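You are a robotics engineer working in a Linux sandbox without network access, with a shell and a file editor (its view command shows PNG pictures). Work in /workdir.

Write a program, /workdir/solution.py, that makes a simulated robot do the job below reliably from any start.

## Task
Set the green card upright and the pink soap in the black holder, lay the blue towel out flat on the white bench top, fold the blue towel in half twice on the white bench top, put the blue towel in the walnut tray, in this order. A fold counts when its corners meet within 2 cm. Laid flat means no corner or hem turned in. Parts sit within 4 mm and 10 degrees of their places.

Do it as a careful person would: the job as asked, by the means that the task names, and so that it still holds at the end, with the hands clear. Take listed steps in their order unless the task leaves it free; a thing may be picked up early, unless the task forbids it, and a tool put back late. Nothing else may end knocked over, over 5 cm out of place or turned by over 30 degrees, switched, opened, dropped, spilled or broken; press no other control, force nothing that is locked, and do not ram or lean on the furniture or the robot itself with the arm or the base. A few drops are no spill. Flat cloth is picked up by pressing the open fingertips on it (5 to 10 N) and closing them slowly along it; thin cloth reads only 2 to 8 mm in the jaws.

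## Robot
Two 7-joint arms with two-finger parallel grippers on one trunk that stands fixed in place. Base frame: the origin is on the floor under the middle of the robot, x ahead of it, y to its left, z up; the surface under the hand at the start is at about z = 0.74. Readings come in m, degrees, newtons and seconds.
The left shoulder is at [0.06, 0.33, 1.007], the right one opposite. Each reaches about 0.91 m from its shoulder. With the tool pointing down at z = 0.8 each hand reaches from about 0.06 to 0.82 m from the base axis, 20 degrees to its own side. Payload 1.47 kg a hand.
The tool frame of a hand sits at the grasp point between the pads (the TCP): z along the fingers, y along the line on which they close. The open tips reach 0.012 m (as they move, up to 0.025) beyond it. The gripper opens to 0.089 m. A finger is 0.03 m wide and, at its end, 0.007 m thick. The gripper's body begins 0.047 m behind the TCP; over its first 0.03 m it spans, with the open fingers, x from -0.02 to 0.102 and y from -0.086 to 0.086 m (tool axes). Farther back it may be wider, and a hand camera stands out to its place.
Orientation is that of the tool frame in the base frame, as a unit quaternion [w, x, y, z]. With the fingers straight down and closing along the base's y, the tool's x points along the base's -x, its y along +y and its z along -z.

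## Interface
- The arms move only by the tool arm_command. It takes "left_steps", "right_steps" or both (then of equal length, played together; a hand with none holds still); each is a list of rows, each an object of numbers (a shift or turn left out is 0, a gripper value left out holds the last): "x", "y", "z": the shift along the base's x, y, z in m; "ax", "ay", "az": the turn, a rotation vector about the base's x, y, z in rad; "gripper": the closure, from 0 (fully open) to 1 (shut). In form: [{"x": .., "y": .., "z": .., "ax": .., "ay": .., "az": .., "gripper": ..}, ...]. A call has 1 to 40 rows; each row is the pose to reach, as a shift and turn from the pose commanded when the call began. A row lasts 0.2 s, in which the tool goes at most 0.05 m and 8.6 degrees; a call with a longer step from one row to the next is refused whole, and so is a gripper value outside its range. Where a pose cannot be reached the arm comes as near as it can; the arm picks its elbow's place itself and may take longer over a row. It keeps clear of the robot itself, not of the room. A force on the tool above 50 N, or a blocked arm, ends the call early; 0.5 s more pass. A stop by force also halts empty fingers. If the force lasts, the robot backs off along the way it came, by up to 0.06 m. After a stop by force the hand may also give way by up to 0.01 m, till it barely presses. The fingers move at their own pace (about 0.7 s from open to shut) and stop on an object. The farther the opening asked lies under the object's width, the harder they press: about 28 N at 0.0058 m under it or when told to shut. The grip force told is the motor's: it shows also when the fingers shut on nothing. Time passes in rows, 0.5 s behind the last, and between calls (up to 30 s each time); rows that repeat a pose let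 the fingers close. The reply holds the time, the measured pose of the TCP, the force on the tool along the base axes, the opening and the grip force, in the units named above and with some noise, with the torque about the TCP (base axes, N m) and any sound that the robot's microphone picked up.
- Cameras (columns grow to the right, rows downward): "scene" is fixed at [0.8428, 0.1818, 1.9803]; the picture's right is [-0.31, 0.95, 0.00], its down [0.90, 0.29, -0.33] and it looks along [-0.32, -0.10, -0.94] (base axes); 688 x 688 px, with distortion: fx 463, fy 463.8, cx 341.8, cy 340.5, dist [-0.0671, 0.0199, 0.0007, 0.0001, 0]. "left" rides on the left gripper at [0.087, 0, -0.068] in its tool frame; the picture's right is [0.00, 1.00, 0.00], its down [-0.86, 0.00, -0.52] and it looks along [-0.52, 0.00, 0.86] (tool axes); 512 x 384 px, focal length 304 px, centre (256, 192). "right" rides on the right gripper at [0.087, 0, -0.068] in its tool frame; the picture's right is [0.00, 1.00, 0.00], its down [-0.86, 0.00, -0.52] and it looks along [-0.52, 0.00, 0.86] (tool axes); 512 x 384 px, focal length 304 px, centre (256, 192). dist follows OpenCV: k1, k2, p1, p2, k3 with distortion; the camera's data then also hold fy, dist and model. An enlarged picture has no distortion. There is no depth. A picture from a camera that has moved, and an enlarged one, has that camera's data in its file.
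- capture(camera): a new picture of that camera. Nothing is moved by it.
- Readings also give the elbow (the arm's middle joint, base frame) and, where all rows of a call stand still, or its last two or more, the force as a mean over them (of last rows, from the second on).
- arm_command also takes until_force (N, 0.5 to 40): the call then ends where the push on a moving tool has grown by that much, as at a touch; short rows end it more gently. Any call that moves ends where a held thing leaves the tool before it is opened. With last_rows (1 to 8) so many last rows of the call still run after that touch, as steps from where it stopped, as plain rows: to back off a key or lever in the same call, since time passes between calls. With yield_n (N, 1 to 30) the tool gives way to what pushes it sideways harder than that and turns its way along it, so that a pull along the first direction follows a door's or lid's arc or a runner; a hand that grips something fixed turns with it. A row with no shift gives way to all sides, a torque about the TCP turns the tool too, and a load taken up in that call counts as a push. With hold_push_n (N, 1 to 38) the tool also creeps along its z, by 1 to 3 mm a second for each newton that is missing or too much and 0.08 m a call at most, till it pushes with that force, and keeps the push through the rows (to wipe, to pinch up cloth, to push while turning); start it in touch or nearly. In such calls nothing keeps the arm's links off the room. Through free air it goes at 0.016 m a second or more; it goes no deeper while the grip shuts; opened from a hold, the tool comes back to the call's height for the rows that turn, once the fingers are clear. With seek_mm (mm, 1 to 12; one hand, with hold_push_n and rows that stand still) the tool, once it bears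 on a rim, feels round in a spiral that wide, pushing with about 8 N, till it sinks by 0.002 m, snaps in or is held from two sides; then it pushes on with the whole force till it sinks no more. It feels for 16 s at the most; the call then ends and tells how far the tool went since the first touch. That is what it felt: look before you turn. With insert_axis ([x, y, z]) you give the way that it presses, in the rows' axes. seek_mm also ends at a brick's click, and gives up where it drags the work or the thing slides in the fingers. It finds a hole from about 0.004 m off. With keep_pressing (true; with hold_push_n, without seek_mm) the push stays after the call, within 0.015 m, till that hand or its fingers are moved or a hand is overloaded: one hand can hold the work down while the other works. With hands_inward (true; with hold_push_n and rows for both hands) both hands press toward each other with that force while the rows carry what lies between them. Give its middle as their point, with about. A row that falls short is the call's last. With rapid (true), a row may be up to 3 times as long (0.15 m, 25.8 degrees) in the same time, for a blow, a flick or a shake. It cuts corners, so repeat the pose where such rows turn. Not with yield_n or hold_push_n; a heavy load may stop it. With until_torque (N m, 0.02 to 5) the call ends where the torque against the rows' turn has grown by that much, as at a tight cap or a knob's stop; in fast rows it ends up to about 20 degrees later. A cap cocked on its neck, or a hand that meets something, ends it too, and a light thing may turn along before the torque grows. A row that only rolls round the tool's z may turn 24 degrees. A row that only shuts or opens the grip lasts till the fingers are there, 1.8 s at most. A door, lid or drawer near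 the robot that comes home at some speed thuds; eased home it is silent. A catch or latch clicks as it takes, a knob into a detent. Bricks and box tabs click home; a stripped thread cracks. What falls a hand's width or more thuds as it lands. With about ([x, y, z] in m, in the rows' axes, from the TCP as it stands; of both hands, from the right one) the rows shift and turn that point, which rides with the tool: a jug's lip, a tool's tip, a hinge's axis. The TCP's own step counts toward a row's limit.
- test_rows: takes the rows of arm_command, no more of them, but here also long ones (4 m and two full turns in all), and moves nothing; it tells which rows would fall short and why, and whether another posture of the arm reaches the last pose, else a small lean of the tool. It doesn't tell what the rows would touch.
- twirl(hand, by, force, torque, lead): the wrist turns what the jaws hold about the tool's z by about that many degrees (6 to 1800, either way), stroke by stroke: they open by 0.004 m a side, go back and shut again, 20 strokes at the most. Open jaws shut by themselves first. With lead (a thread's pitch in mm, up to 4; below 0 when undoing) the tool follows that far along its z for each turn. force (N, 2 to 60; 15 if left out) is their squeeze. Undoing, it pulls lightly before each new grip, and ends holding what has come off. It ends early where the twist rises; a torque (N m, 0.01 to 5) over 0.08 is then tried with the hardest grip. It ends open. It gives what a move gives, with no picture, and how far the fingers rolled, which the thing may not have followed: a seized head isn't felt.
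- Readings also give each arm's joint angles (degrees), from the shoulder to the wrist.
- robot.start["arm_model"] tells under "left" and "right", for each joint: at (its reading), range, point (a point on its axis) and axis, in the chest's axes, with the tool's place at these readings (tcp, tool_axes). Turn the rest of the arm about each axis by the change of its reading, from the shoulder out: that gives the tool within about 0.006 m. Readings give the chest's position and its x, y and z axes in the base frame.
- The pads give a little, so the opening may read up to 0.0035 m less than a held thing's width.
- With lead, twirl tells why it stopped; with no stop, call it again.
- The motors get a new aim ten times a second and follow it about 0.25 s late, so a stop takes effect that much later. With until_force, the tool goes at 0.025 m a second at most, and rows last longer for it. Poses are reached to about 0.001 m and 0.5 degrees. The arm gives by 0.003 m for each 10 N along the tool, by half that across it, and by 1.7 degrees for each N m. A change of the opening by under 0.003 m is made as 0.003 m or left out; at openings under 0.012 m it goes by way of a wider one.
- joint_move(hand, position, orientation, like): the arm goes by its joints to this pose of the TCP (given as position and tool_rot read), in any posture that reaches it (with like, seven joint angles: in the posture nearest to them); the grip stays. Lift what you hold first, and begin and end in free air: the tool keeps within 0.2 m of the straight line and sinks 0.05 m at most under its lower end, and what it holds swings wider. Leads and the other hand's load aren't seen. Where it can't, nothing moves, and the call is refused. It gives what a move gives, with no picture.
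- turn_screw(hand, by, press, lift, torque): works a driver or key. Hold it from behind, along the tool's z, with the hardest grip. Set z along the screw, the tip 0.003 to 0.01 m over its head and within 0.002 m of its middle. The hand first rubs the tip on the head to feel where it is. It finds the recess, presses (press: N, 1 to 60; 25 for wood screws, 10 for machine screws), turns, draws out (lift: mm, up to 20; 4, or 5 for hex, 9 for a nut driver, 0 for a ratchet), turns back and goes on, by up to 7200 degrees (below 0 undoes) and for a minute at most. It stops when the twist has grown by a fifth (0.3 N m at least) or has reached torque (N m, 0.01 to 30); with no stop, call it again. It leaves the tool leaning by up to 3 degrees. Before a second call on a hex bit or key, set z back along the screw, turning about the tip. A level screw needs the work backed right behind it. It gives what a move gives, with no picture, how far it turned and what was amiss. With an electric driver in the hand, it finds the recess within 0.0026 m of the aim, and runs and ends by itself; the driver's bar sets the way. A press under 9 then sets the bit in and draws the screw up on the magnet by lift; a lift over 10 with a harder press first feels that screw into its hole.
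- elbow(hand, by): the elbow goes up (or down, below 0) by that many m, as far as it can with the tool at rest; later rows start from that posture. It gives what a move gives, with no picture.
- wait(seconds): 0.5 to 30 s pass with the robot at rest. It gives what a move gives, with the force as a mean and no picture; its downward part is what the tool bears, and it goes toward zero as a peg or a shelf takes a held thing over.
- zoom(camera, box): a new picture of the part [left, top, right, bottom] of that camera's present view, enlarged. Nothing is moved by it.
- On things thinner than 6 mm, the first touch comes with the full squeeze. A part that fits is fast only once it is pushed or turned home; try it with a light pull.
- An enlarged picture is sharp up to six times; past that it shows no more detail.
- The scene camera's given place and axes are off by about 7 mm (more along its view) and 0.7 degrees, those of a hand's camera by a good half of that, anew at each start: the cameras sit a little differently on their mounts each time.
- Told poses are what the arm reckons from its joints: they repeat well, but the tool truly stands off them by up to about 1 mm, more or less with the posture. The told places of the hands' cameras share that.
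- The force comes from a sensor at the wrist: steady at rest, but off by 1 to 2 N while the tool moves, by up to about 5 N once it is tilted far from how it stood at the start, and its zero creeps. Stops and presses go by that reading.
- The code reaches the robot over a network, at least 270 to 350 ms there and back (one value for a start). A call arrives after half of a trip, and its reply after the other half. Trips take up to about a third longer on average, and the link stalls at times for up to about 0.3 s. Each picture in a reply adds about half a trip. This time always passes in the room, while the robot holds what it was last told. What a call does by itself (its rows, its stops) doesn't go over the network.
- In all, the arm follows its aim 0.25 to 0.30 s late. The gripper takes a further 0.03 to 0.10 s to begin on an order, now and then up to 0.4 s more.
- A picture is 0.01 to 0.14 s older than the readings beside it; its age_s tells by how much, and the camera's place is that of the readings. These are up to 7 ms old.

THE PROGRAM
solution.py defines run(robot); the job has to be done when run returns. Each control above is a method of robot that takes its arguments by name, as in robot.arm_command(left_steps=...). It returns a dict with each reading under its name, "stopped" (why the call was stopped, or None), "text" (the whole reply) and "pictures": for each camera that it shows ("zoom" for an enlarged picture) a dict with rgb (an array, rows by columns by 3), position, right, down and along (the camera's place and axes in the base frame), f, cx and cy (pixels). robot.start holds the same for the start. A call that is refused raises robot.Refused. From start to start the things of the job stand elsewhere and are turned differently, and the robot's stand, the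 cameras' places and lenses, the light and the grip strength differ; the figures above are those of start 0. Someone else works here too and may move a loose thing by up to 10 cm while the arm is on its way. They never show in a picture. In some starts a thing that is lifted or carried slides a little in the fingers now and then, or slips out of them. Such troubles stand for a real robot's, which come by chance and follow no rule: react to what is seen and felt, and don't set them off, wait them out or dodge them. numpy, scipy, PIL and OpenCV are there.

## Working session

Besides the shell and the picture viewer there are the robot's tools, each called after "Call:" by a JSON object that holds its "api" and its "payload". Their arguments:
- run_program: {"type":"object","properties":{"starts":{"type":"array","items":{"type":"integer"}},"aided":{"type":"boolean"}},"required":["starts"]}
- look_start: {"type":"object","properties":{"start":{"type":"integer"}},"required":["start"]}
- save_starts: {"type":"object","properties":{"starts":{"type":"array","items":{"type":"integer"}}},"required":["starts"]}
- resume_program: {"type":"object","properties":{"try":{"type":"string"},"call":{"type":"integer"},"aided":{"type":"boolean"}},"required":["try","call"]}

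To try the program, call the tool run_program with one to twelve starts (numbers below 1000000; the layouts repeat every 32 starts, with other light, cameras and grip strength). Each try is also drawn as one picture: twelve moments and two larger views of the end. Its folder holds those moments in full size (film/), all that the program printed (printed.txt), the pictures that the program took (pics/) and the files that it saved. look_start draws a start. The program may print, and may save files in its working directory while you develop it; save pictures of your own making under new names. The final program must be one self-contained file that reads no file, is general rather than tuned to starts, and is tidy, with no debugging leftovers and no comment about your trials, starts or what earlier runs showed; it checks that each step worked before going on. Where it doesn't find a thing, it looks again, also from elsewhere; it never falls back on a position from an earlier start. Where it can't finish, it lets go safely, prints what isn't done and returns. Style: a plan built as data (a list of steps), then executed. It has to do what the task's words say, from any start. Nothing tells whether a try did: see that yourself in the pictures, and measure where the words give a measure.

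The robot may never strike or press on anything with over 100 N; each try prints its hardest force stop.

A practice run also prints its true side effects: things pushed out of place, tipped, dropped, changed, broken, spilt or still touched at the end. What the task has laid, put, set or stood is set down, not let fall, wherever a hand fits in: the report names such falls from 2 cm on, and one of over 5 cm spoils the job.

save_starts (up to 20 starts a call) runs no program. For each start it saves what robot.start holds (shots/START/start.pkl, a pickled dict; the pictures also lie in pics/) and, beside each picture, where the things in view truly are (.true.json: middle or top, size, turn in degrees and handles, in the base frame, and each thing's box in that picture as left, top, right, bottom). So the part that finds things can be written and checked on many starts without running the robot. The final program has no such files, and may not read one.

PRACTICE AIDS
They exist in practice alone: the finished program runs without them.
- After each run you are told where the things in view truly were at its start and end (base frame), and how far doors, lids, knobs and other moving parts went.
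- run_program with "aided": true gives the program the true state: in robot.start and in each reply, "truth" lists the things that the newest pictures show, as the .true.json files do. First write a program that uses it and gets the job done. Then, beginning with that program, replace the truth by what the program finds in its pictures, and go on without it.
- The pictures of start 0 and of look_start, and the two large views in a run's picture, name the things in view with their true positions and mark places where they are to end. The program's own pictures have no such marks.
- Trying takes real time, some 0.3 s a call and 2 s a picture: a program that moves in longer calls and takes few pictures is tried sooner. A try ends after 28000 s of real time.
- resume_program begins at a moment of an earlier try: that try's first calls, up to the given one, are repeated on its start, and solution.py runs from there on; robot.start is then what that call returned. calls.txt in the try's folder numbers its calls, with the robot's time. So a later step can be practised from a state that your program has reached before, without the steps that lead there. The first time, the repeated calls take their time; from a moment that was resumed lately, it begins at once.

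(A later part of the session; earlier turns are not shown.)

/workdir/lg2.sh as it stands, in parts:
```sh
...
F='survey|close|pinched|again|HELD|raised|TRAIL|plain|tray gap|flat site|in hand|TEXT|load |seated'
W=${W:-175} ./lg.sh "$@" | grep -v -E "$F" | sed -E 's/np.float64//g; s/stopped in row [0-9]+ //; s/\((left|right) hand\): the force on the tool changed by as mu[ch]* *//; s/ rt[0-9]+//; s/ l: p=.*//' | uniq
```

```bash
cd /workdir && cat src/d_shape.py | sed -n 1,211p
```

```text
# ---------------------------------------------------------------- rigid things

def pinkness(view):
    hue = np.clip(np.minimum(view.red / 0.3, (view.blue + 0.07) / 0.12), 0.0, 1.0) * (view.red < 0.7)
    return hue * np.clip(view.shade / 0.45, 0.0, 1.0) ** 2


def greenness(view):
    return np.clip(np.minimum(0.05 - view.red, -view.blue) / 0.28, 0.0, 1.0)


def blueness(view):
    return np.clip(np.minimum((view.blue - view.red) / 0.66, view.blue / 0.25), 0.0, 1.0)


def darkness(view):
    return np.clip(1.3 * (1.0 - view.shade), 0.0, None)


def brownness(view):
    return np.clip((view.red - view.blue) / 0.28, 0.0, 1.0)


def ray_hits(eye, points, box):
    spans = (box[:, None] - eye) / (points - eye + 1e-12)
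    return spans.min(0).max(1) < spans.max(0).min(1)


class Shape:
    """A rigid thing as a set of boxes, with the colour that sets it off."""

    LEVEL = (0.05, 0.05, 1e-5, 1e-5, 1e-5, 1.0)
    REACHES = (0.016, 0.012, 0.008, 0.004, 0.003, 0.002, 0.002)

    def __init__(self, name, boxes, colour, rounding=0.0, period=180, enough=0.5):
        self.name, self.colour = name, colour
        self.rounding, self.period, self.enough = rounding, period, enough
        self.boxes = np.array(boxes, float)
        self.bounds = np.array([self.boxes[:, 0].min(0), self.boxes[:, 1].max(0)])
        self.size = self.bounds[1] - self.bounds[0]
        self.edges = [self.box_edges(box + [[rounding], [-rounding]]) for box in self.boxes]

    def corners(self, frame, margin=0.0):
        return frame.outward(box_corners(self.bounds + [[-margin, -margin, 0.0], [margin, margin, 0.0]]))

    def points(self, frame):
        return frame.outward(np.vstack([edges[0] for edges in self.edges]))

    def box_edges(self, box):
        """Points along a box's edges, each with the normals of the two faces that meet there."""
        rows = []
        for axis, i, j in product(range(3), (0, 1), (0, 1)):
            first, second = (axis + 1) % 3, (axis + 2) % 3
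            count = max(3, int(40 * (box[1, axis] - box[0, axis]) / self.size.max()))
            for along in np.linspace(box[0, axis], box[1, axis], count + 2)[1:-1]:
                row = np.zeros((3, 3))
                row[0, [axis, first, second]] = along, box[i, first], box[j, second]
                row[1, first], row[2, second] = 2 * i - 1, 2 * j - 1
                rows.append(row)
        return np.array(rows).transpose(1, 0, 2)

    def outline(self, view, frame):
        """Points of the outline as the camera sees it, and their outward normals, in the thing's own axes."""
        eye = frame.inward(view.position)
        found = []
        for index, (points, first, second) in enumerate(self.edges):
            a, b = np.sum((points - eye) * first, 1), np.sum((points - eye) * second, 1)
            normals = first * np.abs(b)[:, None] + second * np.abs(a)[:, None]
            normals /= np.linalg.norm(normals, axis=1, keepdims=True) + 1e-12
            points = points + self.rounding * normals
            keep = a * b < 0
            for other in np.delete(self.boxes, index, 0):
                keep &= ~ray_hits(eye, points + 0.0005 * normals, other)
            found.append(np.hstack([points, normals])[keep])
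        return np.hsplit(np.vstack(found), 2)

    def fit(self, view, frame, image, freedom=LEVEL):
        """Draws the outline onto the picture's edges. Returns the frame and the share of the outline that lies on them."""
        pixel = np.linalg.norm(frame.origin - view.position) / view.focal[0]
        moved, share = np.zeros(6), 0.0
        for reach in self.REACHES:
            points, normals = self.outline(view, frame)
            count = max(4, int(2 * reach / pixel))
            offsets = np.arange(-count - 2, count + 3) * pixel / 2
            lines = frame.outward(points[:, None] + offsets[:, None] * normals[:, None])
            profile, seen = view.read(image, lines), view.read(view.clear, lines) > 0.99
            fall = (profile[:, :-4] - profile[:, 4:]) * (seen[:, :-4] & seen[:, 4:])
            offsets, rows = offsets[2:-2], np.arange(len(points))
            best = offsets[np.argmax(fall * (1 - 0.4 * np.abs(offsets) / offsets[-1]), 1)]
            peak = np.maximum(fall, 0) ** 2 * (np.abs(offsets - best[:, None]) < 1.6 * pixel) + 1e-12
            gaps = peak @ offsets / peak.sum(1)
            strength = np.clip((fall[rows, np.searchsorted(offsets, best)] - 0.06) / 0.12, 0.0, 1.0)
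            if strength.sum() < 8:
                return frame, 0.0
            slopes = np.hstack([normals, np.cross(points, normals)])
            step, stiffness = np.zeros(6), (0.001 / np.array(freedom)) ** 2
            for scale in (reach, reach / 3, max(reach / 6, pixel)):
                weights = strength / (1 + ((gaps - slopes @ step) / scale) ** 2)
                step = np.linalg.solve(slopes.T * weights @ slopes + np.diag(stiffness),
                                       slopes.T @ (weights * gaps) - stiffness * moved)
            frame, moved = frame @ Frame(step[:3], turn(step[3:])), moved + step
            on_edge = strength * (np.abs(gaps - slopes @ step) < max(0.001, 1.2 * pixel))
            share = on_edge.sum() / max(seen[:, count + 2].sum(), 0.35 * len(points))
        return frame, share

    def likeness(self, view, frame, colour):
        """How well the picture's colours suit the thing in that place, up to 1."""
        points = frame.outward(np.random.default_rng(0).uniform(*self.bounds, (200, 3)))
        seen = view.read(view.clear, points) > 0.99
        return min(1.0, view.read(colour, points)[seen].sum() / max(seen.sum(), 60) / 0.4)

    def guesses(self, view, colour, z, bench):
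        """Frames on the picture's patches that have about this thing's colour and size."""
        labels = cv2.connectedComponents(cv2.dilate(((colour > 0.5) * view.clear).astype(np.uint8), None))[1]
        for label, part in enumerate(ndimage.find_objects(labels), 1):
            pixels = np.argwhere(labels[part] == label)[:, ::-1] + [part[1].start, part[0].start]
            if len(pixels) < 30:
                continue
            places = view.onto(pixels, z + self.bounds[:, 2].mean())[:, :2]
            places = places[(bench.margin(places) > 0.008) & (view.rays(pixels)[:, 2] < 0)]
            if len(places) < 30:
                continue
            middle, sides, angle = cv2.minAreaRect(places.astype(np.float32))
            if 0.5 < max(sides) / self.size.max() < 1.9:
                yield from (Frame.level(at_height(middle, z), angle + yaw) for yaw in (0, 90))

    def find(self, view, z, bench, last=None):
        """The thing's frame where it shows in the picture, standing on the level z, or None."""
        colour = self.colour(view)
        guesses = [Frame.level(at_height(last.origin, z), last.yaw)] if last else []
        best, best_share = None, self.enough
        for guess in guesses + list(self.guesses(view, colour, z, bench)):
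            frame, share = self.fit(view, guess, colour)
            share *= self.likeness(view, frame, colour)
            if share > best_share and bench.margin(frame.origin) > 0.02:
                best, best_share = frame, share
        return best


class Hollow(Shape):
    """The floor of a hollow, as far as its rim lets it show."""

    REACHES = (0.009, 0.006, 0.003, 0.002)

    def outline(self, view, frame):
        eye, found = frame.inward(view.position), []
        for axis, side in product((0, 1), (0, 1)):
            normal = (2 * side - 1) * np.eye(3)[axis]
            line = np.linspace(*self.bounds, 24)[3:-3]
            line[:, axis] = self.bounds[side, axis]
            line[:, 2] = self.bounds[int((eye - line[0]) @ normal > 0), 2]
            found += [np.r_[point, normal] for point in line]
        return np.hsplit(np.array(found), 2)


class Holder(Shape):
    """A dark plate with a slot between two bars, and a pale recess with a rim."""

    SLOT = np.array([0.0, 0.0322, 0.016])
    RECESS = np.array([0.0, -0.018, 0.016])
    FLOOR = Hollow("recess", [RECESS + [(-0.0286, -0.0186, 0.0), (0.0286, 0.0186, 0.006)]], None)
    REACHES = (0.008, 0.006, 0.004, 0.003, 0.002, 0.002)

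    def fit(self, view, frame, image, freedom=Shape.LEVEL):
        frame, share = super().fit(view, frame, image, freedom)
        if share < self.enough or view.read(pinkness(view), frame.outward([self.RECESS]))[0] > 0.3:
            return frame, share
        closer, sharp = self.FLOOR.fit(view, frame, view.shade, freedom[:5] + (0.01,))
        return closer if sharp > np.clip(share, 0.45, 0.7) - 0.05 else frame, share

    def in_recess(self, points):
        return np.all(np.abs(points[..., :2] - self.RECESS[:2]) < [0.028, 0.018], -1)

    def pattern(self, xy):
        """1 where the holder is dark from above, 0 in the recess and around it."""
        return (np.all(np.abs(xy) < self.size[:2] / 2, -1) & ~self.in_recess(xy)).astype(np.float32)

    def likeness(self, view, frame, colour):
        points = np.array(list(product(np.arange(-0.068, 0.07, 0.004), np.arange(-0.062, 0.064, 0.004), [self.RECESS[2]])))
        points, eye = points[view.read(view.clear, frame.outward(points)) > 0.99], frame.inward(view.position)
        if len(points) < 330:
            return 0.0
        pale = self.in_recess(points) & self.in_recess(points + (eye - points) * 0.006 / (eye[2] - self.RECESS[2]))
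        dark = np.any([ray_hits(eye, points, box) for box in self.boxes], 0) & ~pale
        return min(1.0, np.corrcoef(dark, view.read(colour, frame.outward(points)))[0, 1] / 0.78) ** 3

    def guesses(self, view, colour, z, bench):
        grid = Grid(bench.low - 0.05, bench.high + 0.05, 0.003)
        laid, seen = grid.from_above(view, z + 0.018, np.where(view.clear, colour, np.float32(0.5)))
        laid = np.where(seen & (bench.margin(grid.places(seen | True)) > 0).reshape(grid.shape), laid, 0.2)
        square = np.dstack(np.meshgrid(*[np.arange(-23, 24) * grid.cell] * 2))
        peaks = []
        for yaw in range(0, 360, 10):
            template = self.pattern(square @ turn(UP * math.radians(yaw))[:2, :2])
            match = cv2.matchTemplate(laid.astype(np.float32), template, cv2.TM_CCOEFF)
            match *= np.maximum(cv2.matchTemplate(laid.astype(np.float32), template, cv2.TM_CCOEFF_NORMED), 0)
            _, score, _, cell = cv2.minMaxLoc(match)
            peaks.append((score, yaw, cell))
        return [Frame.level(at_height(grid.place(np.add(cell, 23)), z), yaw) for _, yaw, cell in sorted(peaks)[-4:]]


HOLDER = Holder("black holder", [[(-0.052, -0.046, 0.0), (0.052, 0.046, 0.016)],
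                                 [(-0.052, 0.0184, 0.0), (0.052, 0.046, 0.03)],
                                 [(-0.033, -0.041, 0.016), (0.033, 0.005, 0.022)]], darkness, period=360, enough=0.3)
CARD = Shape("green card", [[(-0.045, -0.001, 0.0), (0.045, 0.001, 0.07)]], greenness)
SLOTTED_CARD = Shape("green card", [[(-0.045, -0.001, 0.014), (0.045, 0.001, 0.07)]], greenness)
SUNK_SOAP = Shape("pink soap", [[(-0.0275, -0.0175, 0.002), (0.0275, 0.0175, 0.019)]], pinkness, rounding=0.003)
SOAP = Shape("pink soap", [[(-0.0275, -0.0175, 0.0), (0.0275, 0.0175, 0.019)]], pinkness, rounding=0.003)
TRAY = Shape("walnut tray", [[(-0.155, -0.1125, 0.0), (0.155, 0.1125, 0.024)]], brownness, enough=0.3)
```

```bash
cd /workdir && grep -h -E "layers [0-9]+ (left|right) est" runs/13[3-7]_start*/log.txt | grep -E "true \[\[.*\], \[.*\], \[" | sed -E 's/ +/ /g' | cut -c1-190 | tail -70; cat src/b_rig.py | sed -n 95,238p
```

```text
 layers 266 right est [[9, 11], [1, 24], [1, 24]] 23.7 | true [[3, -2], [0, 7], [1, -17]] SPREAD 24.0 top err [-7, 2]
 layers 524 right est [[10, 18], [10, 18], [8, 19]] 20.6 | true [[1, 0], [6, 0], [0, -18]] SPREAD 19.0 top err [-8, 3]
 layers 173 left est [[2, 14], [1, 16], [1, 16]] 15.7 | true [[2, 0], [4, 3], [3, -15]] SPREAD 17.3 top err [-3, 1]
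 layers 224 left est [[3, 5], [0, 10], [0, 10]] 9.8 | true [[2, -1], [5, 2], [5, -8]] SPREAD 10.2 top err [-2, 0]
 layers 222 left est [[3, 16], [1, 18], [1, 18]] 17.6 | true [[7, -1], [9, 13], [10, -6]] SPREAD 19.1 top err [-7, 3]
 layers 274 left est [[1, 14], [0, 16], [0, 16]] 15.8 | true [[8, 0], [14, 20], [17, 3]] SPREAD 24.8 top err [-5, 0]
 layers 279 left est [[0, 9], [0, 9], [-1, 10]] 10.5 | true [[9, -1], [14, 22], [17, 9]] SPREAD 26.2 top err [-4, 1]
 layers 147 right est [[3, 18], [3, 18], [1, 19]] 18.8 | true [[-1, -2], [-2, 11], [-4, -9]] SPREAD 20.2 top err [-3, 3]
 layers 381 right est [[2, 29], [-9, 49], [-18, 52]] 55.2 | true [[-15, -8], [-8, -2], [12, -31]] SPREAD 35.5 top err [-4, -23]
 layers 166 right est [[5, 16], [4, 17], [4, 17]] 17.8 | true [[1, 1], [10, 8], [8, -12]] SPREAD 20.0 top err [-5, 3]
 layers 153 right est [[10, 24], [2, 37], [2, 37]] 37.6 | true [[0, -1], [-3, 8], [-3, -31]] SPREAD 39.1 top err [-6, 0]
 layers 175 left est [[7, 23], [0, 35], [0, 35]] 34.7 | true [[1, 0], [-3, 9], [-1, -27]] SPREAD 36.0 top err [-4, 0]
 layers 180 left est [[3, 16], [-4, 26], [-5, 27]] 27.4 | true [[1, 0], [-4, 9], [1, -20]] SPREAD 29.1 top err [-2, 2]
 layers 185 left est [[3, 10], [-4, 20], [-6, 21]] 22.1 | true [[1, 0], [-4, 9], [0, -14]] SPREAD 23.1 top err [-1, 0]
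 layers 190 left est [[2, 7], [-6, 20], [-7, 21]] 22.4 | true [[1, 0], [-4, 10], [2, -10]] SPREAD 20.4 top err [-1, -1]
 layers 195 left est [[1, 6], [-8, 21], [-9, 22]] 23.8 | true [[0, 0], [-6, 13], [1, -6]] SPREAD 19.6 top err [0, -4]
 layers 339 right est [[6, 5], [1, 17], [-1, 19]] 18.7 | true [[2, 0], [0, 7], [-1, -12]] SPREAD 19.0 top err [-4, 1]
 layers 390 right est [[10, 0], [5, 10], [4, 12]] 12.8 | true [[3, 2], [1, 9], [-2, -3]] SPREAD 12.5 top err [-4, 0]
 layers 147 right est [[11, 19], [11, 19], [9, 20]] 22.0 | true [[1, -6], [9, -5], [0, -23]] SPREAD 23.2 top err [-3, 3]
 layers 473 right est [[13, 17], [11, 18], [11, 18]] 21.3 | true [[1, -4], [5, -1], [-3, -20]] SPREAD 20.9 top err [-4, 4]
 layers 524 right est [[11, 9], [10, 11], [10, 11]] 14.2 | true [[0, 1], [6, 6], [0, -7]] SPREAD 14.0 top err [-4, 4]
 layers 357 right est [[6, 15], [6, 15], [4, 17]] 17.2 | true [[3, 0], [6, 21], [5, 2]] SPREAD 21.6 top err [-5, 4]
 layers 367 right est [[-1, 37], [-7, 47], [-9, 48]] 49.2 | true [[0, 0], [12, -38], [12, -28]] SPREAD 39.6 top err [-6, -23]
 layers 339 left est [[3, 0], [-2, 13], [-3, 14]] 15.0 | true [[-2, 3], [-1, 9], [2, -6]] SPREAD 15.0 top err [-3, 1]
 layers 257 right est [[2, 38], [2, 40], [0, 41]] 41.0 | true [[-3, 11], [-2, 17], [-2, -24]] SPREAD 41.0 top err [-5, 1]
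 layers 265 right est [[3, 39], [1, 41], [1, 41]] 40.7 | true [[-3, 11], [-2, 17], [-2, -24]] SPREAD 41.0 top err [-4, 0]
 layers 270 right est [[-1, 39], [-2, 41], [-4, 42]] 41.9 | true [[-4, 12], [-4, 19], [-1, -22]] SPREAD 41.3 top err [-2, -1]
 layers 275 right est [[-3, 36], [-4, 38], [-5, 39]] 39.5 | true [[-4, 12], [-5, 21], [-1, -18]] SPREAD 39.5 top err [-2, 0]
 layers 281 right est [[3, 37], [2, 39], [2, 39]] 39.0 | true [[-2, 12], [-3, 22], [-3, -18]] SPREAD 39.5 top err [-4, 0]
 layers 286 right est [[-1, 37], [-1, 37], [-2, 39]] 38.7 | true [[-3, 12], [-5, 23], [-1, -16]] SPREAD 39.1 top err [-3, 0]
 layers 291 right est [[-3, 34], [-4, 36], [-6, 37]] 37.6 | true [[-3, 13], [-6, 25], [-1, -11]] SPREAD 36.7 top err [-2, -1]
 layers 297 right est [[2, 36], [2, 36], [1, 37]] 36.9 | true [[-2, 13], [-4, 26], [-2, -11]] SPREAD 36.7 top err [-4, -1]
 layers 302 right est [[-2, 33], [-2, 35], [-4, 36]] 36.2 | true [[-3, 12], [-6, 26], [0, -10]] SPREAD 36.8 top err [-4, 0]
 layers 307 right est [[-2, 32], [-3, 34], [-5, 35]] 35.6 | true [[-3, 14], [-5, 28], [0, -8]] SPREAD 36.8 top err [-3, 1]
 layers 204 right est [[9, 29], [-8, 47], [-8, 47]] 47.5 | true [[-9, 8], [9, -9], [5, -41]] SPREAD 51.0 top err [-6, 0]
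 layers 308 left est [[11, 5], [4, 16], [2, 17]] 17.2 | true [[-2, 8], [-1, 5], [-2, -12]] SPREAD 20.0 top err [-4, 2]
 layers 357 right est [[5, 6], [0, 12], [0, 12]] 12.1 | true [[-2, 3], [2, -2], [2, -10]] SPREAD 13.6 top err [-5, -1]
 layers 183 right est [[14, 2], [8, 16], [6, 17]] 18.3 | true [[-6, 12], [-4, 11], [-9, -7]] SPREAD 19.0 top err [-3, 1]
 layers 191 right est [[16, 0], [8, 16], [8, 16]] 17.8 | true [[-5, 12], [-4, 11], [-9, -7]] SPREAD 19.0 top err [-3, 2]
 layers 197 right est [[16, 2], [9, 16], [7, 17]] 18.5 | true [[-5, 12], [-4, 11], [-9, -7]] SPREAD 19.0 top err [-3, 0]
 layers 203 right est [[15, 4], [8, 18], [8, 18]] 19.4 | true [[-6, 12], [-4, 11], [-9, -7]] SPREAD 19.0 top err [-3, 0]
 layers 208 right est [[17, 2], [7, 18], [7, 18]] 19.2 | true [[-8, 13], [-6, 12], [-9, -9]] SPREAD 22.0 top err [-4, 2]
 layers 213 right est [[16, -4], [5, 15], [3, 16]] 22.8 | true [[-8, 14], [-7, 14], [-10, -6]] SPREAD 20.0 top err [-3, 4]
 layers 309 right est [[6, 12], [5, 13], [5, 13]] 14.2 | true [[14, 25], [-4, 9], [12, 9]] SPREAD 29.2 top err [-2, 1]
 layers 148 right est [[15, 20], [8, 34], [6, 35]] 35.4 | true [[-9, 10], [-4, 10], [-9, -27]] SPREAD 37.3 top err [-2, 2]
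 layers 159 right est [[8, 14], [7, 15], [7, 15]] 16.7 | true [[-2, 10], [4, 12], [2, -5]] SPREAD 17.0 top err [-7, 2]
 layers 184 right est [[9, 10], [9, 10], [8, 11]] 13.8 | true [[-2, 7], [6, 5], [2, -8]] SPREAD 15.5 top err [-4, 2]
 layers 149 right est [[11, 23], [10, 24], [10, 24]] 26.4 | true [[-7, 9], [0, 8], [-7, -18]] SPREAD 27.0 top err [-4, 3]
 layers 184 right est [[5, 18], [2, 27], [0, 28]] 27.9 | true [[-8, 8], [0, 5], [1, -24]] SPREAD 33.5 top err [-3, 2]
 layers 189 right est [[5, 11], [0, 21], [-2, 22]] 22.1 | true [[-8, 7], [0, 5], [3, -19]] SPREAD 28.6 top err [-4, 3]
 layers 194 right est [[3, 10], [-2, 20], [-2, 20]] 19.7 | true [[-8, 8], [-1, 6], [3, -15]] SPREAD 25.9 top err [-2, 2]
 layers 199 right est [[1, 7], [-5, 19], [-7, 20]] 21.3 | true [[-8, 9], [-1, 8], [6, -13]] SPREAD 26.1 top err [-2, 3]
 layers 219 right est [[1, 11], [0, 13], [0, 13]] 12.8 | true [[-10, 15], [-1, 16], [-1, 1]] SPREAD 18.0 top err [-2, 3]
 layers 220 right est [[22, 38], [14, 51], [14, 51]] 53.0 | true [[-6, 11], [-27, 8], [-26, -18]] SPREAD 34.8 top err [4, -24]
    def solids(self, hand):
        """Sets of points whose hulls hold the arm's links, the hand and its camera."""
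        joints, tool = self.chain[hand].forward(np.radians(self.joints(hand)))[2], self.tool(hand)
        ball = 0.068 * np.array([unit(way) for way in product((-1, 0, 1), repeat=3)])
        line = [joints[0], joints[3], joints[4], joints[5], joints[6], tool.outward(UP * -0.14)]
        links = [np.vstack([a + ball, b + ball]) for a, b in zip(line, line[1:])]
        parts = [[(-0.02, -0.03, -0.05), (0.02, 0.03, TIPS)], [(-0.04, -0.065, -0.14), (0.04, 0.065, -0.03)],
                 [(0.0, -0.025, -0.1), (0.115, 0.025, -0.045)]]
        return links + [tool.outward(box_corners(part)) for part in parts]

    def roll(self, hand, pose):
        """The wrist's turn away from its middle."""
        return wrap(pose.heading - self.chain[hand].azimuth(pose.position))

    def leaning(self, hand, pose, line=None):
        """The pose with the fingers swung out or in, along `line` if given, as far as the arm needs to reach it."""
        outward = unit((pose.position - self.chain[hand].shoulder)[:2])
        way = outward if line is None else line * np.copysign(1.0, line @ outward)
        leans = pose.lean + np.outer(sorted(range(55, -26, -1), key=abs), way)
        return pose.but(lean=leans[np.argmin(self.chain[hand].overreach(pose.position, leans))], opening=pose.opening)

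    def gap(self, poses, forearms=True):
        """The room between the arms, with these hands at these poses and any other where it is."""
        balls = []
        for hand, chain in self.chain.items():
            pose = poses.get(hand) or self.pose(hand)
            balls.append(np.column_stack([pose.tool.outward(Pose.BALLS[:, :3]), Pose.BALLS[:, 3]]))
            joints = chain.solve(pose.tcp, pose.axes) if forearms else None
            if joints is not None:
                elbow, wrist = chain.forward(joints)[2][[3, 5]]
                balls[-1] = np.vstack([balls[-1], np.insert(np.linspace(elbow, wrist, 8), 3, 0.06, axis=1)])
        return (distance_matrix(balls[0][:, :3], balls[1][:, :3]) - balls[0][:, 3:] - balls[1][:, 3]).min()

    def between(self, hand, a, b, share):
        """The pose part way from a to b, with the wrist turning the way that its range allows."""
        chain = self.chain[hand]
        sweep = wrap(chain.azimuth(b.position) - chain.azimuth(a.position)) + self.roll(hand, b) - self.roll(hand, a)
        return Pose(a.position + share * (b.position - a.position), a.heading + share * sweep,
                    a.lean + share * (b.lean - a.lean), b.opening)

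    def sample(self, paths, speed):
        """Poses one row apart along the hands' paths."""
        last = {h: self.pose(h) for h in paths}
        rows = {h: [] for h in paths}
        for leg in range(max(len(p) for p in paths.values())):
            goals = {h: p[min(leg, len(p) - 1)] for h, p in paths.items()}
            count = 1
            for h, goal in goals.items():
                half = self.between(h, last[h], goal, 0.5)
                spin = 2 * math.hypot(half.heading - last[h].heading, np.linalg.norm(half.lean - last[h].lean))
                shift = np.linalg.norm(goal.position - last[h].position) + TIPS * math.radians(spin) * 0.5
                count = max(count, math.ceil(shift / min(0.2 * speed, 0.045)), math.ceil(spin / 7.5))
            for h, goal in goals.items():
                rows[h] += [self.between(h, last[h], goal, (i + 1) / count) for i in range(count)]
            last = goals
        return rows

    @staticmethod
    def row(pose, tool):
        values = np.r_[pose.tcp - tool.origin, turn_vector(pose.axes @ tool.axes.T)]
        row = dict(zip(("x", "y", "z", "ax", "ay", "az"), values.tolist()))
        if pose.opening is not None:
            row["gripper"] = float(np.clip(1.0 - pose.opening / MAX_OPENING, 0.0, 1.0))
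        return row

    def miss(self, hand, pose):
        """How far the hand is from a pose, in rows."""
        tool = self.tool(hand)
        spin = np.degrees(np.linalg.norm(turn_vector(pose.axes @ tool.axes.T)))
        return max(np.linalg.norm(pose.tcp - tool.origin) / 0.05, spin / 8.6)

    def play(self, rows, **options):
        """Sends poses as rows, in as few calls as may be. Returns why the arms stopped, or None."""
        rows = {h: list(poses) for h, poses in rows.items()}
        while all(rows.values()):
            gap = max(self.miss(h, poses[0]) for h, poses in rows.items())
            if gap > 1.8:
                return "an arm fell short"
            steps = {}
            for h, poses in rows.items():
                if gap > 0.98:
                    poses.insert(0, self.between(h, self.pose(h), poses[0], 0.5))
                tool = self.tool(h)
                near = takewhile(lambda p: np.linalg.norm(turn_vector(p.axes @ tool.axes.T)) < 2.8, poses[:40])
                steps[h] = [self.row(pose, tool) for pose in near]
            count = min(len(s) for s in steps.values())
            reply = self.call("arm_command", **{h + "_steps": s[:count] for h, s in steps.items()}, **options)
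            if reply["stopped"]:
                for hand in rows:
                    if f"({hand} hand): the held thing left" in reply["stopped"]:
                        self.loads.pop(hand, None)
                return reply["stopped"]
            rows = {h: poses[count:] for h, poses in rows.items()}
        return None

    def move(self, paths, speed=0.235, **options):
        rows = self.sample(paths, speed)
        room = min(self.gap(dict(zip(rows, poses)), False) for poses in zip(*rows.values()))
        if room < min(0.005, self.gap({}, False) - 0.002):
            return "the hands would meet"
        return self.play(rows, **options)

    def go(self, paths, speed=0.235):
        """A move that has to arrive."""
        stopped = self.move(paths, speed)
        if stopped or any(self.miss(h, path[-1]) > 0.4 for h, path in paths.items()):
            raise Trouble(stopped or "an arm fell short")

    def route(self, hand, goal, height):
        """Up to a safe height, over, and down to the goal."""
        start, goal = self.pose(hand), self.leaning(hand, goal)
        if np.linalg.norm((goal.position - start.position)[:2]) < 0.012 and abs(wrap(goal.heading - start.heading)) < 6:
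            return [goal] * 3
        return [self.leaning(hand, start.but(z=max(height, start.position[2]))),
                self.leaning(hand, goal.but(z=max(height, goal.position[2]), opening=goal.opening)), goal]

    def travel(self, goals, height=TOP + 0.13):
        self.go({h: self.route(h, goal, height) for h, goal in goals.items()})

    def grip(self, openings):
        self.play({h: [self.pose(h).but(opening=opening)] for h, opening in openings.items()})

    def rise(self, hands, z, speed=0.18):
        low = [h for h in hands if self.position(h)[2] < z - 0.005]
        if low:
            self.play(self.sample({h: [self.leaning(h, self.pose(h).but(z=z))] for h in low}, speed))

    def raise_elbows(self, hands):
        for hand in hands:
            if abs(np.sin(np.radians(self.joints(hand)[1:3])).prod()) > 0.22:
                self.call("elbow", hand=hand, by=0.3)

    def unwind(self, hand, pose):
        """Goes to a pose by the joints, ending with the elbow up."""
        self.rise([hand], TOP + 0.18)
        if self.position(hand)[2] < TOP + 0.14:
            raise Trouble(f"the {hand} hand cannot rise")
        joints = self.chain[hand].solve(pose.tcp, pose.axes)
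        x, y, z, w = Rotation.from_matrix(pose.axes).as_quat().tolist()
        try:
            self.call("joint_move", hand=hand, position=pose.tcp.tolist(), orientation=[w, x, y, z],
                      like=np.degrees(joints).tolist())
        except self.robot.Refused:
            self.move({hand: [pose]})
```

```bash
cd /workdir && for d in runs/13[4-7]_start*; do grep -E "\] (lag|tray lag|TRUE layers)|overhang" $d/log.txt | sed -E 's/ +/ /g; s/ rt[0-9]+//; s/ z \[.*SPREAD/ SPREAD/; s/ open.*//' | sed "s|^|${d#runs/} |" ; done | cut -c1-150 | head -120
```

```text
136_start66  overhang 6.7
136_start66 [668] lag 23.0 layers [[0, 0], [3, -2], [0, 7], [0, -17]] SPREAD 24.0
136_start66 [698] lag 22.4 layers [[0, 0], [2, -3], [0, 4], [4, -19]] SPREAD 23.3
136_start66 [725] TRUE layers [[0, 0], [0, -7], [-2, 1], [-1, -19]] SPREAD 20.0
136_start66 [725] TRUE layers [[0, 0], [0, -7], [-2, 1], [-1, -19]] SPREAD 20.0
136_start66 [725] TRUE layers [[0, 0], [0, -7], [-2, 1], [-1, -19]] SPREAD 20.0
136_start66  overhang 1.4
136_start66 [1286] lag 17.9 layers [[0, 0], [1, 0], [6, 0], [0, -18]] SPREAD 19.0
136_start66 [1317] lag 16.9 layers [[0, 0], [1, 0], [6, 1], [2, -15]] SPREAD 16.5
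136_start66 [1343] TRUE layers [[0, 0], [1, 1], [6, 2], [4, -14]] SPREAD 16.3
136_start70  overhang 2.3
136_start70 [386] lag 17.7 layers [[0, 0], [2, 0], [4, 3], [3, -15]] SPREAD 17.3
136_start70 [415] lag 18.6 layers [[0, 0], [2, -1], [4, 1], [6, -15]] SPREAD 16.3
136_start70 [442] TRUE layers [[0, 0], [2, -2], [4, 0], [5, -14]] SPREAD 15.1
136_start70 [472] tray lag 15.2 layers [[0, 0], [2, -1], [5, 2], [5, -8]] SPREAD 10.2
136_start70 [483] TRUE layers [[0, 0], [2, -1], [5, 2], [5, -8]] SPREAD 10.2
136_start71  overhang 15.0
136_start71 [469] lag 16.3 layers [[0, 0], [7, -1], [9, 14], [10, -6]] SPREAD 19.1
136_start71 [494] lag 16.3 layers [[0, 0], [6, -1], [10, 16], [12, -4]] SPREAD 20.1
136_start71 [520] TRUE layers [[0, 0], [6, -2], [10, 16], [13, -3]] SPREAD 19.0
136_start71 [554] tray lag 15.8 layers [[0, 0], [8, 0], [14, 20], [17, 3]] SPREAD 24.8
136_start71 [574] TRUE layers [[0, 0], [9, -1], [15, 22], [17, 9]] SPREAD 26.2
136_start72  overhang 8.0
136_start72 [321] lag 19.9 layers [[0, 0], [-1, -2], [-1, 11], [-4, -9]] SPREAD 20.2
136_start72 [352] lag 20.4 layers [[0, 0], [-2, -2], [-5, 12], [-7, -10]] SPREAD 21.9
136_start72 [380] TRUE layers [[0, 0], [-4, -37], [-1, -28], [-10, -31]] SPREAD 36.8
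136_start72 [380] TRUE layers [[0, 0], [-4, -37], [-1, -28], [-10, -31]] SPREAD 36.8
136_start72 [380] TRUE layers [[0, 0], [-3, -37], [-1, -28], [-10, -32]] SPREAD 36.8
136_start72  overhang 5.5
136_start72 [851] lag -0.4 layers [[0, 0], [-16, -7], [-8, -2], [10, -31]] SPREAD 35.5
136_start72 [851] TRUE layers [[0, 0], [-16, -7], [-8, -2], [10, -31]] SPREAD 35.5
136_start72 [851] TRUE layers [[0, 0], [-16, -7], [-8, -2], [10, -31]] SPREAD 35.5
136_start72 [851] TRUE layers [[0, 0], [-16, -7], [-8, -2], [10, -31]] SPREAD 35.5
136_start76  overhang 5.2
136_start76 [376] lag 17.0 layers [[0, 0], [1, 1], [10, 8], [8, -12]] SPREAD 20.0
136_start76 [407] lag 14.7 layers [[0, 0], [1, 1], [11, 9], [12, -8]] SPREAD 17.0
136_start76 [433] TRUE layers [[0, 0], [1, 0], [12, 9], [14, -5]] SPREAD 15.3
136_start76 [462] tray lag 14.0 layers [[0, 0], [1, -3], [14, 8], [14, -5]] SPREAD 17.0
136_start76 [462] TRUE layers [[0, 0], [1, -3], [14, 8], [14, -5]] SPREAD 17.0
136_start78  overhang 5.5
136_start78 [340] lag 37.7 layers [[0, 0], [0, -1], [-3, 8], [-3, -31]] SPREAD 39.1
136_start78 [369] lag 35.8 layers [[0, 0], [1, 0], [-3, 9], [-1, -27]] SPREAD 36.0
136_start78 [420] TRUE layers [[0, 0], [0, 0], [-3, 14], [-1, -6]] SPREAD 19.6
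136_start78 [420] TRUE layers [[0, 0], [0, 0], [-3, 14], [-1, -6]] SPREAD 19.6
136_start78 [420] TRUE layers [[0, 0], [0, 0], [-3, 14], [-1, -6]] SPREAD 19.6
136_start78 [529] TRUE layers [[0, 0], [120, 38], [109, 54], [94, 23]] SPREAD 126.1
136_start78  overhang 7.5
136_start78 [772] lag 19.7 layers [[0, 0], [2, 0], [0, 7], [-1, -12]] SPREAD 19.0
136_start78 [803] lag 16.6 layers [[0, 0], [1, 0], [-1, 6], [-3, -10]] SPREAD 16.1
136_start78 [829] TRUE layers [[0, 0], [1, 0], [-1, 6], [-2, -7]] SPREAD 13.2
136_start78 [859] tray lag 16.4 layers [[0, 0], [3, 2], [1, 9], [-2, -3]] SPREAD 12.5
136_start78 [869] TRUE layers [[0, 0], [3, 2], [1, 9], [-2, -3]] SPREAD 12.5
136_start83  overhang 1.7
136_start83 [314] lag 18.8 layers [[0, 0], [1, -6], [9, -5], [0, -23]] SPREAD 23.2
136_start83 [341] lag 16.9 layers [[0, 0], [-2, -4], [5, -3], [-2, -20]] SPREAD 20.1
136_start83 [370] TRUE layers [[0, 0], [-2, -8], [5, -8], [-1, -22]] SPREAD 22.1
136_start83 [370] TRUE layers [[0, 0], [-2, -8], [5, -8], [-1, -22]] SPREAD 22.1
136_start83 [370] TRUE layers [[0, 0], [-2, -8], [5, -8], [-1, -22]] SPREAD 22.1
136_start83  overhang 3.6
136_start83 [1114] lag 18.3 layers [[0, 0], [1, -4], [5, -1], [-3, -20]] SPREAD 20.9
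136_start83 [1139] lag 16.3 layers [[0, 0], [-1, -3], [6, 0], [0, -17]] SPREAD 18.1
136_start83 [1167] TRUE layers [[0, 0], [-1, -2], [5, 3], [0, -10]] SPREAD 14.0
136_start83 [1195] tray lag 15.4 layers [[0, 0], [0, 1], [6, 6], [0, -7]] SPREAD 14.0
136_start83 [1204] TRUE layers [[0, 0], [0, 1], [6, 6], [0, -7]] SPREAD 14.0
136_start91 [445] TRUE layers [[0, 0], [2, -2], [10, -67], [11, -67]] SPREAD 68.0
136_start91 [445] TRUE layers [[0, 0], [2, -2], [10, -67], [11, -67]] SPREAD 68.0
136_start91 [445] TRUE layers [[0, 0], [2, -2], [11, -67], [11, -67]] SPREAD 68.0
136_start91  overhang 19.2
136_start91 [858] lag 9.6 layers [[0, 0], [3, 0], [7, 21], [5, 2]] SPREAD 21.6
136_start91 [858] TRUE layers [[0, 0], [3, 0], [7, 21], [5, 2]] SPREAD 21.6
136_start91 [858] TRUE layers [[0, 0], [3, 0], [7, 21], [5, 2]] SPREAD 21.6
136_start91 [858] TRUE layers [[0, 0], [3, 0], [7, 21], [5, 2]] SPREAD 21.6
136_start93  overhang -4.4
136_start93 [857] lag 45.0 layers [[0, 0], [0, 0], [10, -38], [11, -28]] SPREAD 39.6
136_start93 [881] lag 18.6 layers [[0, 0], [0, 0], [11, 27], [12, 9]] SPREAD 29.2
136_start93 [907] TRUE layers [[0, 0], [12, 29], [0, 0], [15, 12]] SPREAD 31.9
136_start93 [907] TRUE layers [[0, 0], [12, 29], [0, 0], [15, 12]] SPREAD 31.9
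136_start93 [907] TRUE layers [[0, 0], [12, 29], [0, 0], [15, 12]] SPREAD 31.9
136_start93 [1031] TRUE layers [[0, 0], [102, -63], [129, 71], [120, 10]] SPREAD 147.7
136_start95 [372] TRUE layers [[0, 0], [0, 1], [2, -59], [-1, -52]] SPREAD 60.1
136_start95 [372] TRUE layers [[0, 0], [0, 1], [3, -59], [-1, -52]] SPREAD 60.1
136_start95 [372] TRUE layers [[0, 0], [0, 1], [2, -59], [-1, -52]] SPREAD 60.1
136_start95  overhang 4.8
136_start95 [754] lag 14.1 layers [[0, 0], [-2, 3], [-1, 9], [2, -6]] SPREAD 15.0
136_start95 [783] lag 13.1 layers [[0, 0], [-2, 2], [-1, 7], [1, -7]] SPREAD 14.0
136_start95 [783] TRUE layers [[0, 0], [-2, 2], [-1, 7], [1, -7]] SPREAD 14.0
136_start95 [815] tray lag 10.9 layers [[0, 0], [1, -4], [4, -1], [3, -10]] SPREAD 10.4
136_start95 [815] TRUE layers [[0, 0], [1, -4], [4, -1], [3, -10]] SPREAD 10.4
137_start107  overhang 15.0 [ -1.2 -35.2] [1.2 5.8]
137_start107 [573] lag 39.1 layers [[0, 0], [-3, 11], [-2, 17], [-2, -24]] SPREAD 41.0
137_start107 [603] lag 38.4 layers [[0, 0], [-2, 12], [-3, 22], [-3, -18]] SPREAD 39.5
137_start107 [634] lag 34.9 layers [[0, 0], [-2, 13], [-4, 26], [-2, -11]] SPREAD 36.7
137_start107 [665] TRUE layers [[0, 0], [-1, 14], [-2, 29], [-1, -8]] SPREAD 36.8
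137_start107 [665] TRUE layers [[0, 0], [-1, 14], [-3, 29], [-1, -8]] SPREAD 36.8
137_start107 [665] TRUE layers [[0, 0], [-1, 14], [-2, 29], [-1, -8]] SPREAD 36.8
137_start112  overhang 17.6 [ -1.5 -38.9] [7.1 7.9]
137_start112 [472] TRUE layers [[0, 0], [-9, 8], [9, -9], [7, -41]] SPREAD 51.0
137_start112 [472] TRUE layers [[0, 0], [-9, 8], [9, -9], [7, -41]] SPREAD 51.0
137_start112  overhang 10.1 [ -3.4 -21.1] [7.2 0. ]
137_start112 [732] lag 14.8 layers [[0, 0], [-2, 8], [-1, 5], [-2, -12]] SPREAD 20.0
137_start112 [757] lag 16.3 layers [[0, 0], [-3, 7], [0, 2], [2, -14]] SPREAD 21.6
137_start112 [784] lag 13.9 layers [[0, 0], [-4, 7], [-1, 2], [2, -10]] SPREAD 18.0
137_start112 [784] TRUE layers [[0, 0], [-4, 7], [-1, 2], [2, -10]] SPREAD 18.0
137_start112 [815] tray lag 15.0 layers [[0, 0], [-2, 3], [2, -2], [2, -10]] SPREAD 13.6
137_start112 [825] TRUE layers [[0, 0], [-2, 3], [2, -2], [2, -10]] SPREAD 13.6
137_start113  overhang 15.1 [ -4.5 -18.4] [9.6 0. ]
137_start113 [401] lag 22.2 layers [[0, 0], [-6, 12], [-4, 11], [-9, -7]] SPREAD 19.0
137_start113 [412] lag 22.4 layers [[0, 0], [-6, 12], [-4, 11], [-9, -7]] SPREAD 19.0
137_start113 [423] lag 21.4 layers [[0, 0], [-6, 12], [-4, 11], [-9, -7]] SPREAD 19.0
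137_start113 [455] TRUE layers [[0, 0], [-6, 15], [-5, 15], [-10, -4]] SPREAD 20.0
137_start113 [455] TRUE layers [[0, 0], [-6, 15], [-5, 15], [-10, -4]] SPREAD 20.0
137_start113 [455] TRUE layers [[0, 0], [-6, 15], [-5, 15], [-10, -4]] SPREAD 20.0
137_start113  overhang 31.7 [18.3 -5.3] [24.7 8. ]
137_start113 [667] TRUE layers [[0, 0], [14, 26], [-4, 9], [12, 9]] SPREAD 29.2
137_start113 [667] TRUE layers [[0, 0], [14, 26], [-4, 9], [12, 9]] SPREAD 29.2
137_start126  overhang 15.8 [ -1.8 -36.6] [12.9 0. ]
137_start126 [336] TRUE layers [[0, 0], [-9, 10], [-4, 10], [-8, -27]] SPREAD 37.3
137_start126 [336] TRUE layers [[0, 0], [-9, 10], [-4, 10], [-9, -27]] SPREAD 37.3
137_start66  overhang 11.9 [ -1.2 -15.3] [6.8 0. ]
137_start66 [364] lag 14.5 layers [[0, 0], [-2, 10], [4, 12], [1, -5]] SPREAD 17.0
```

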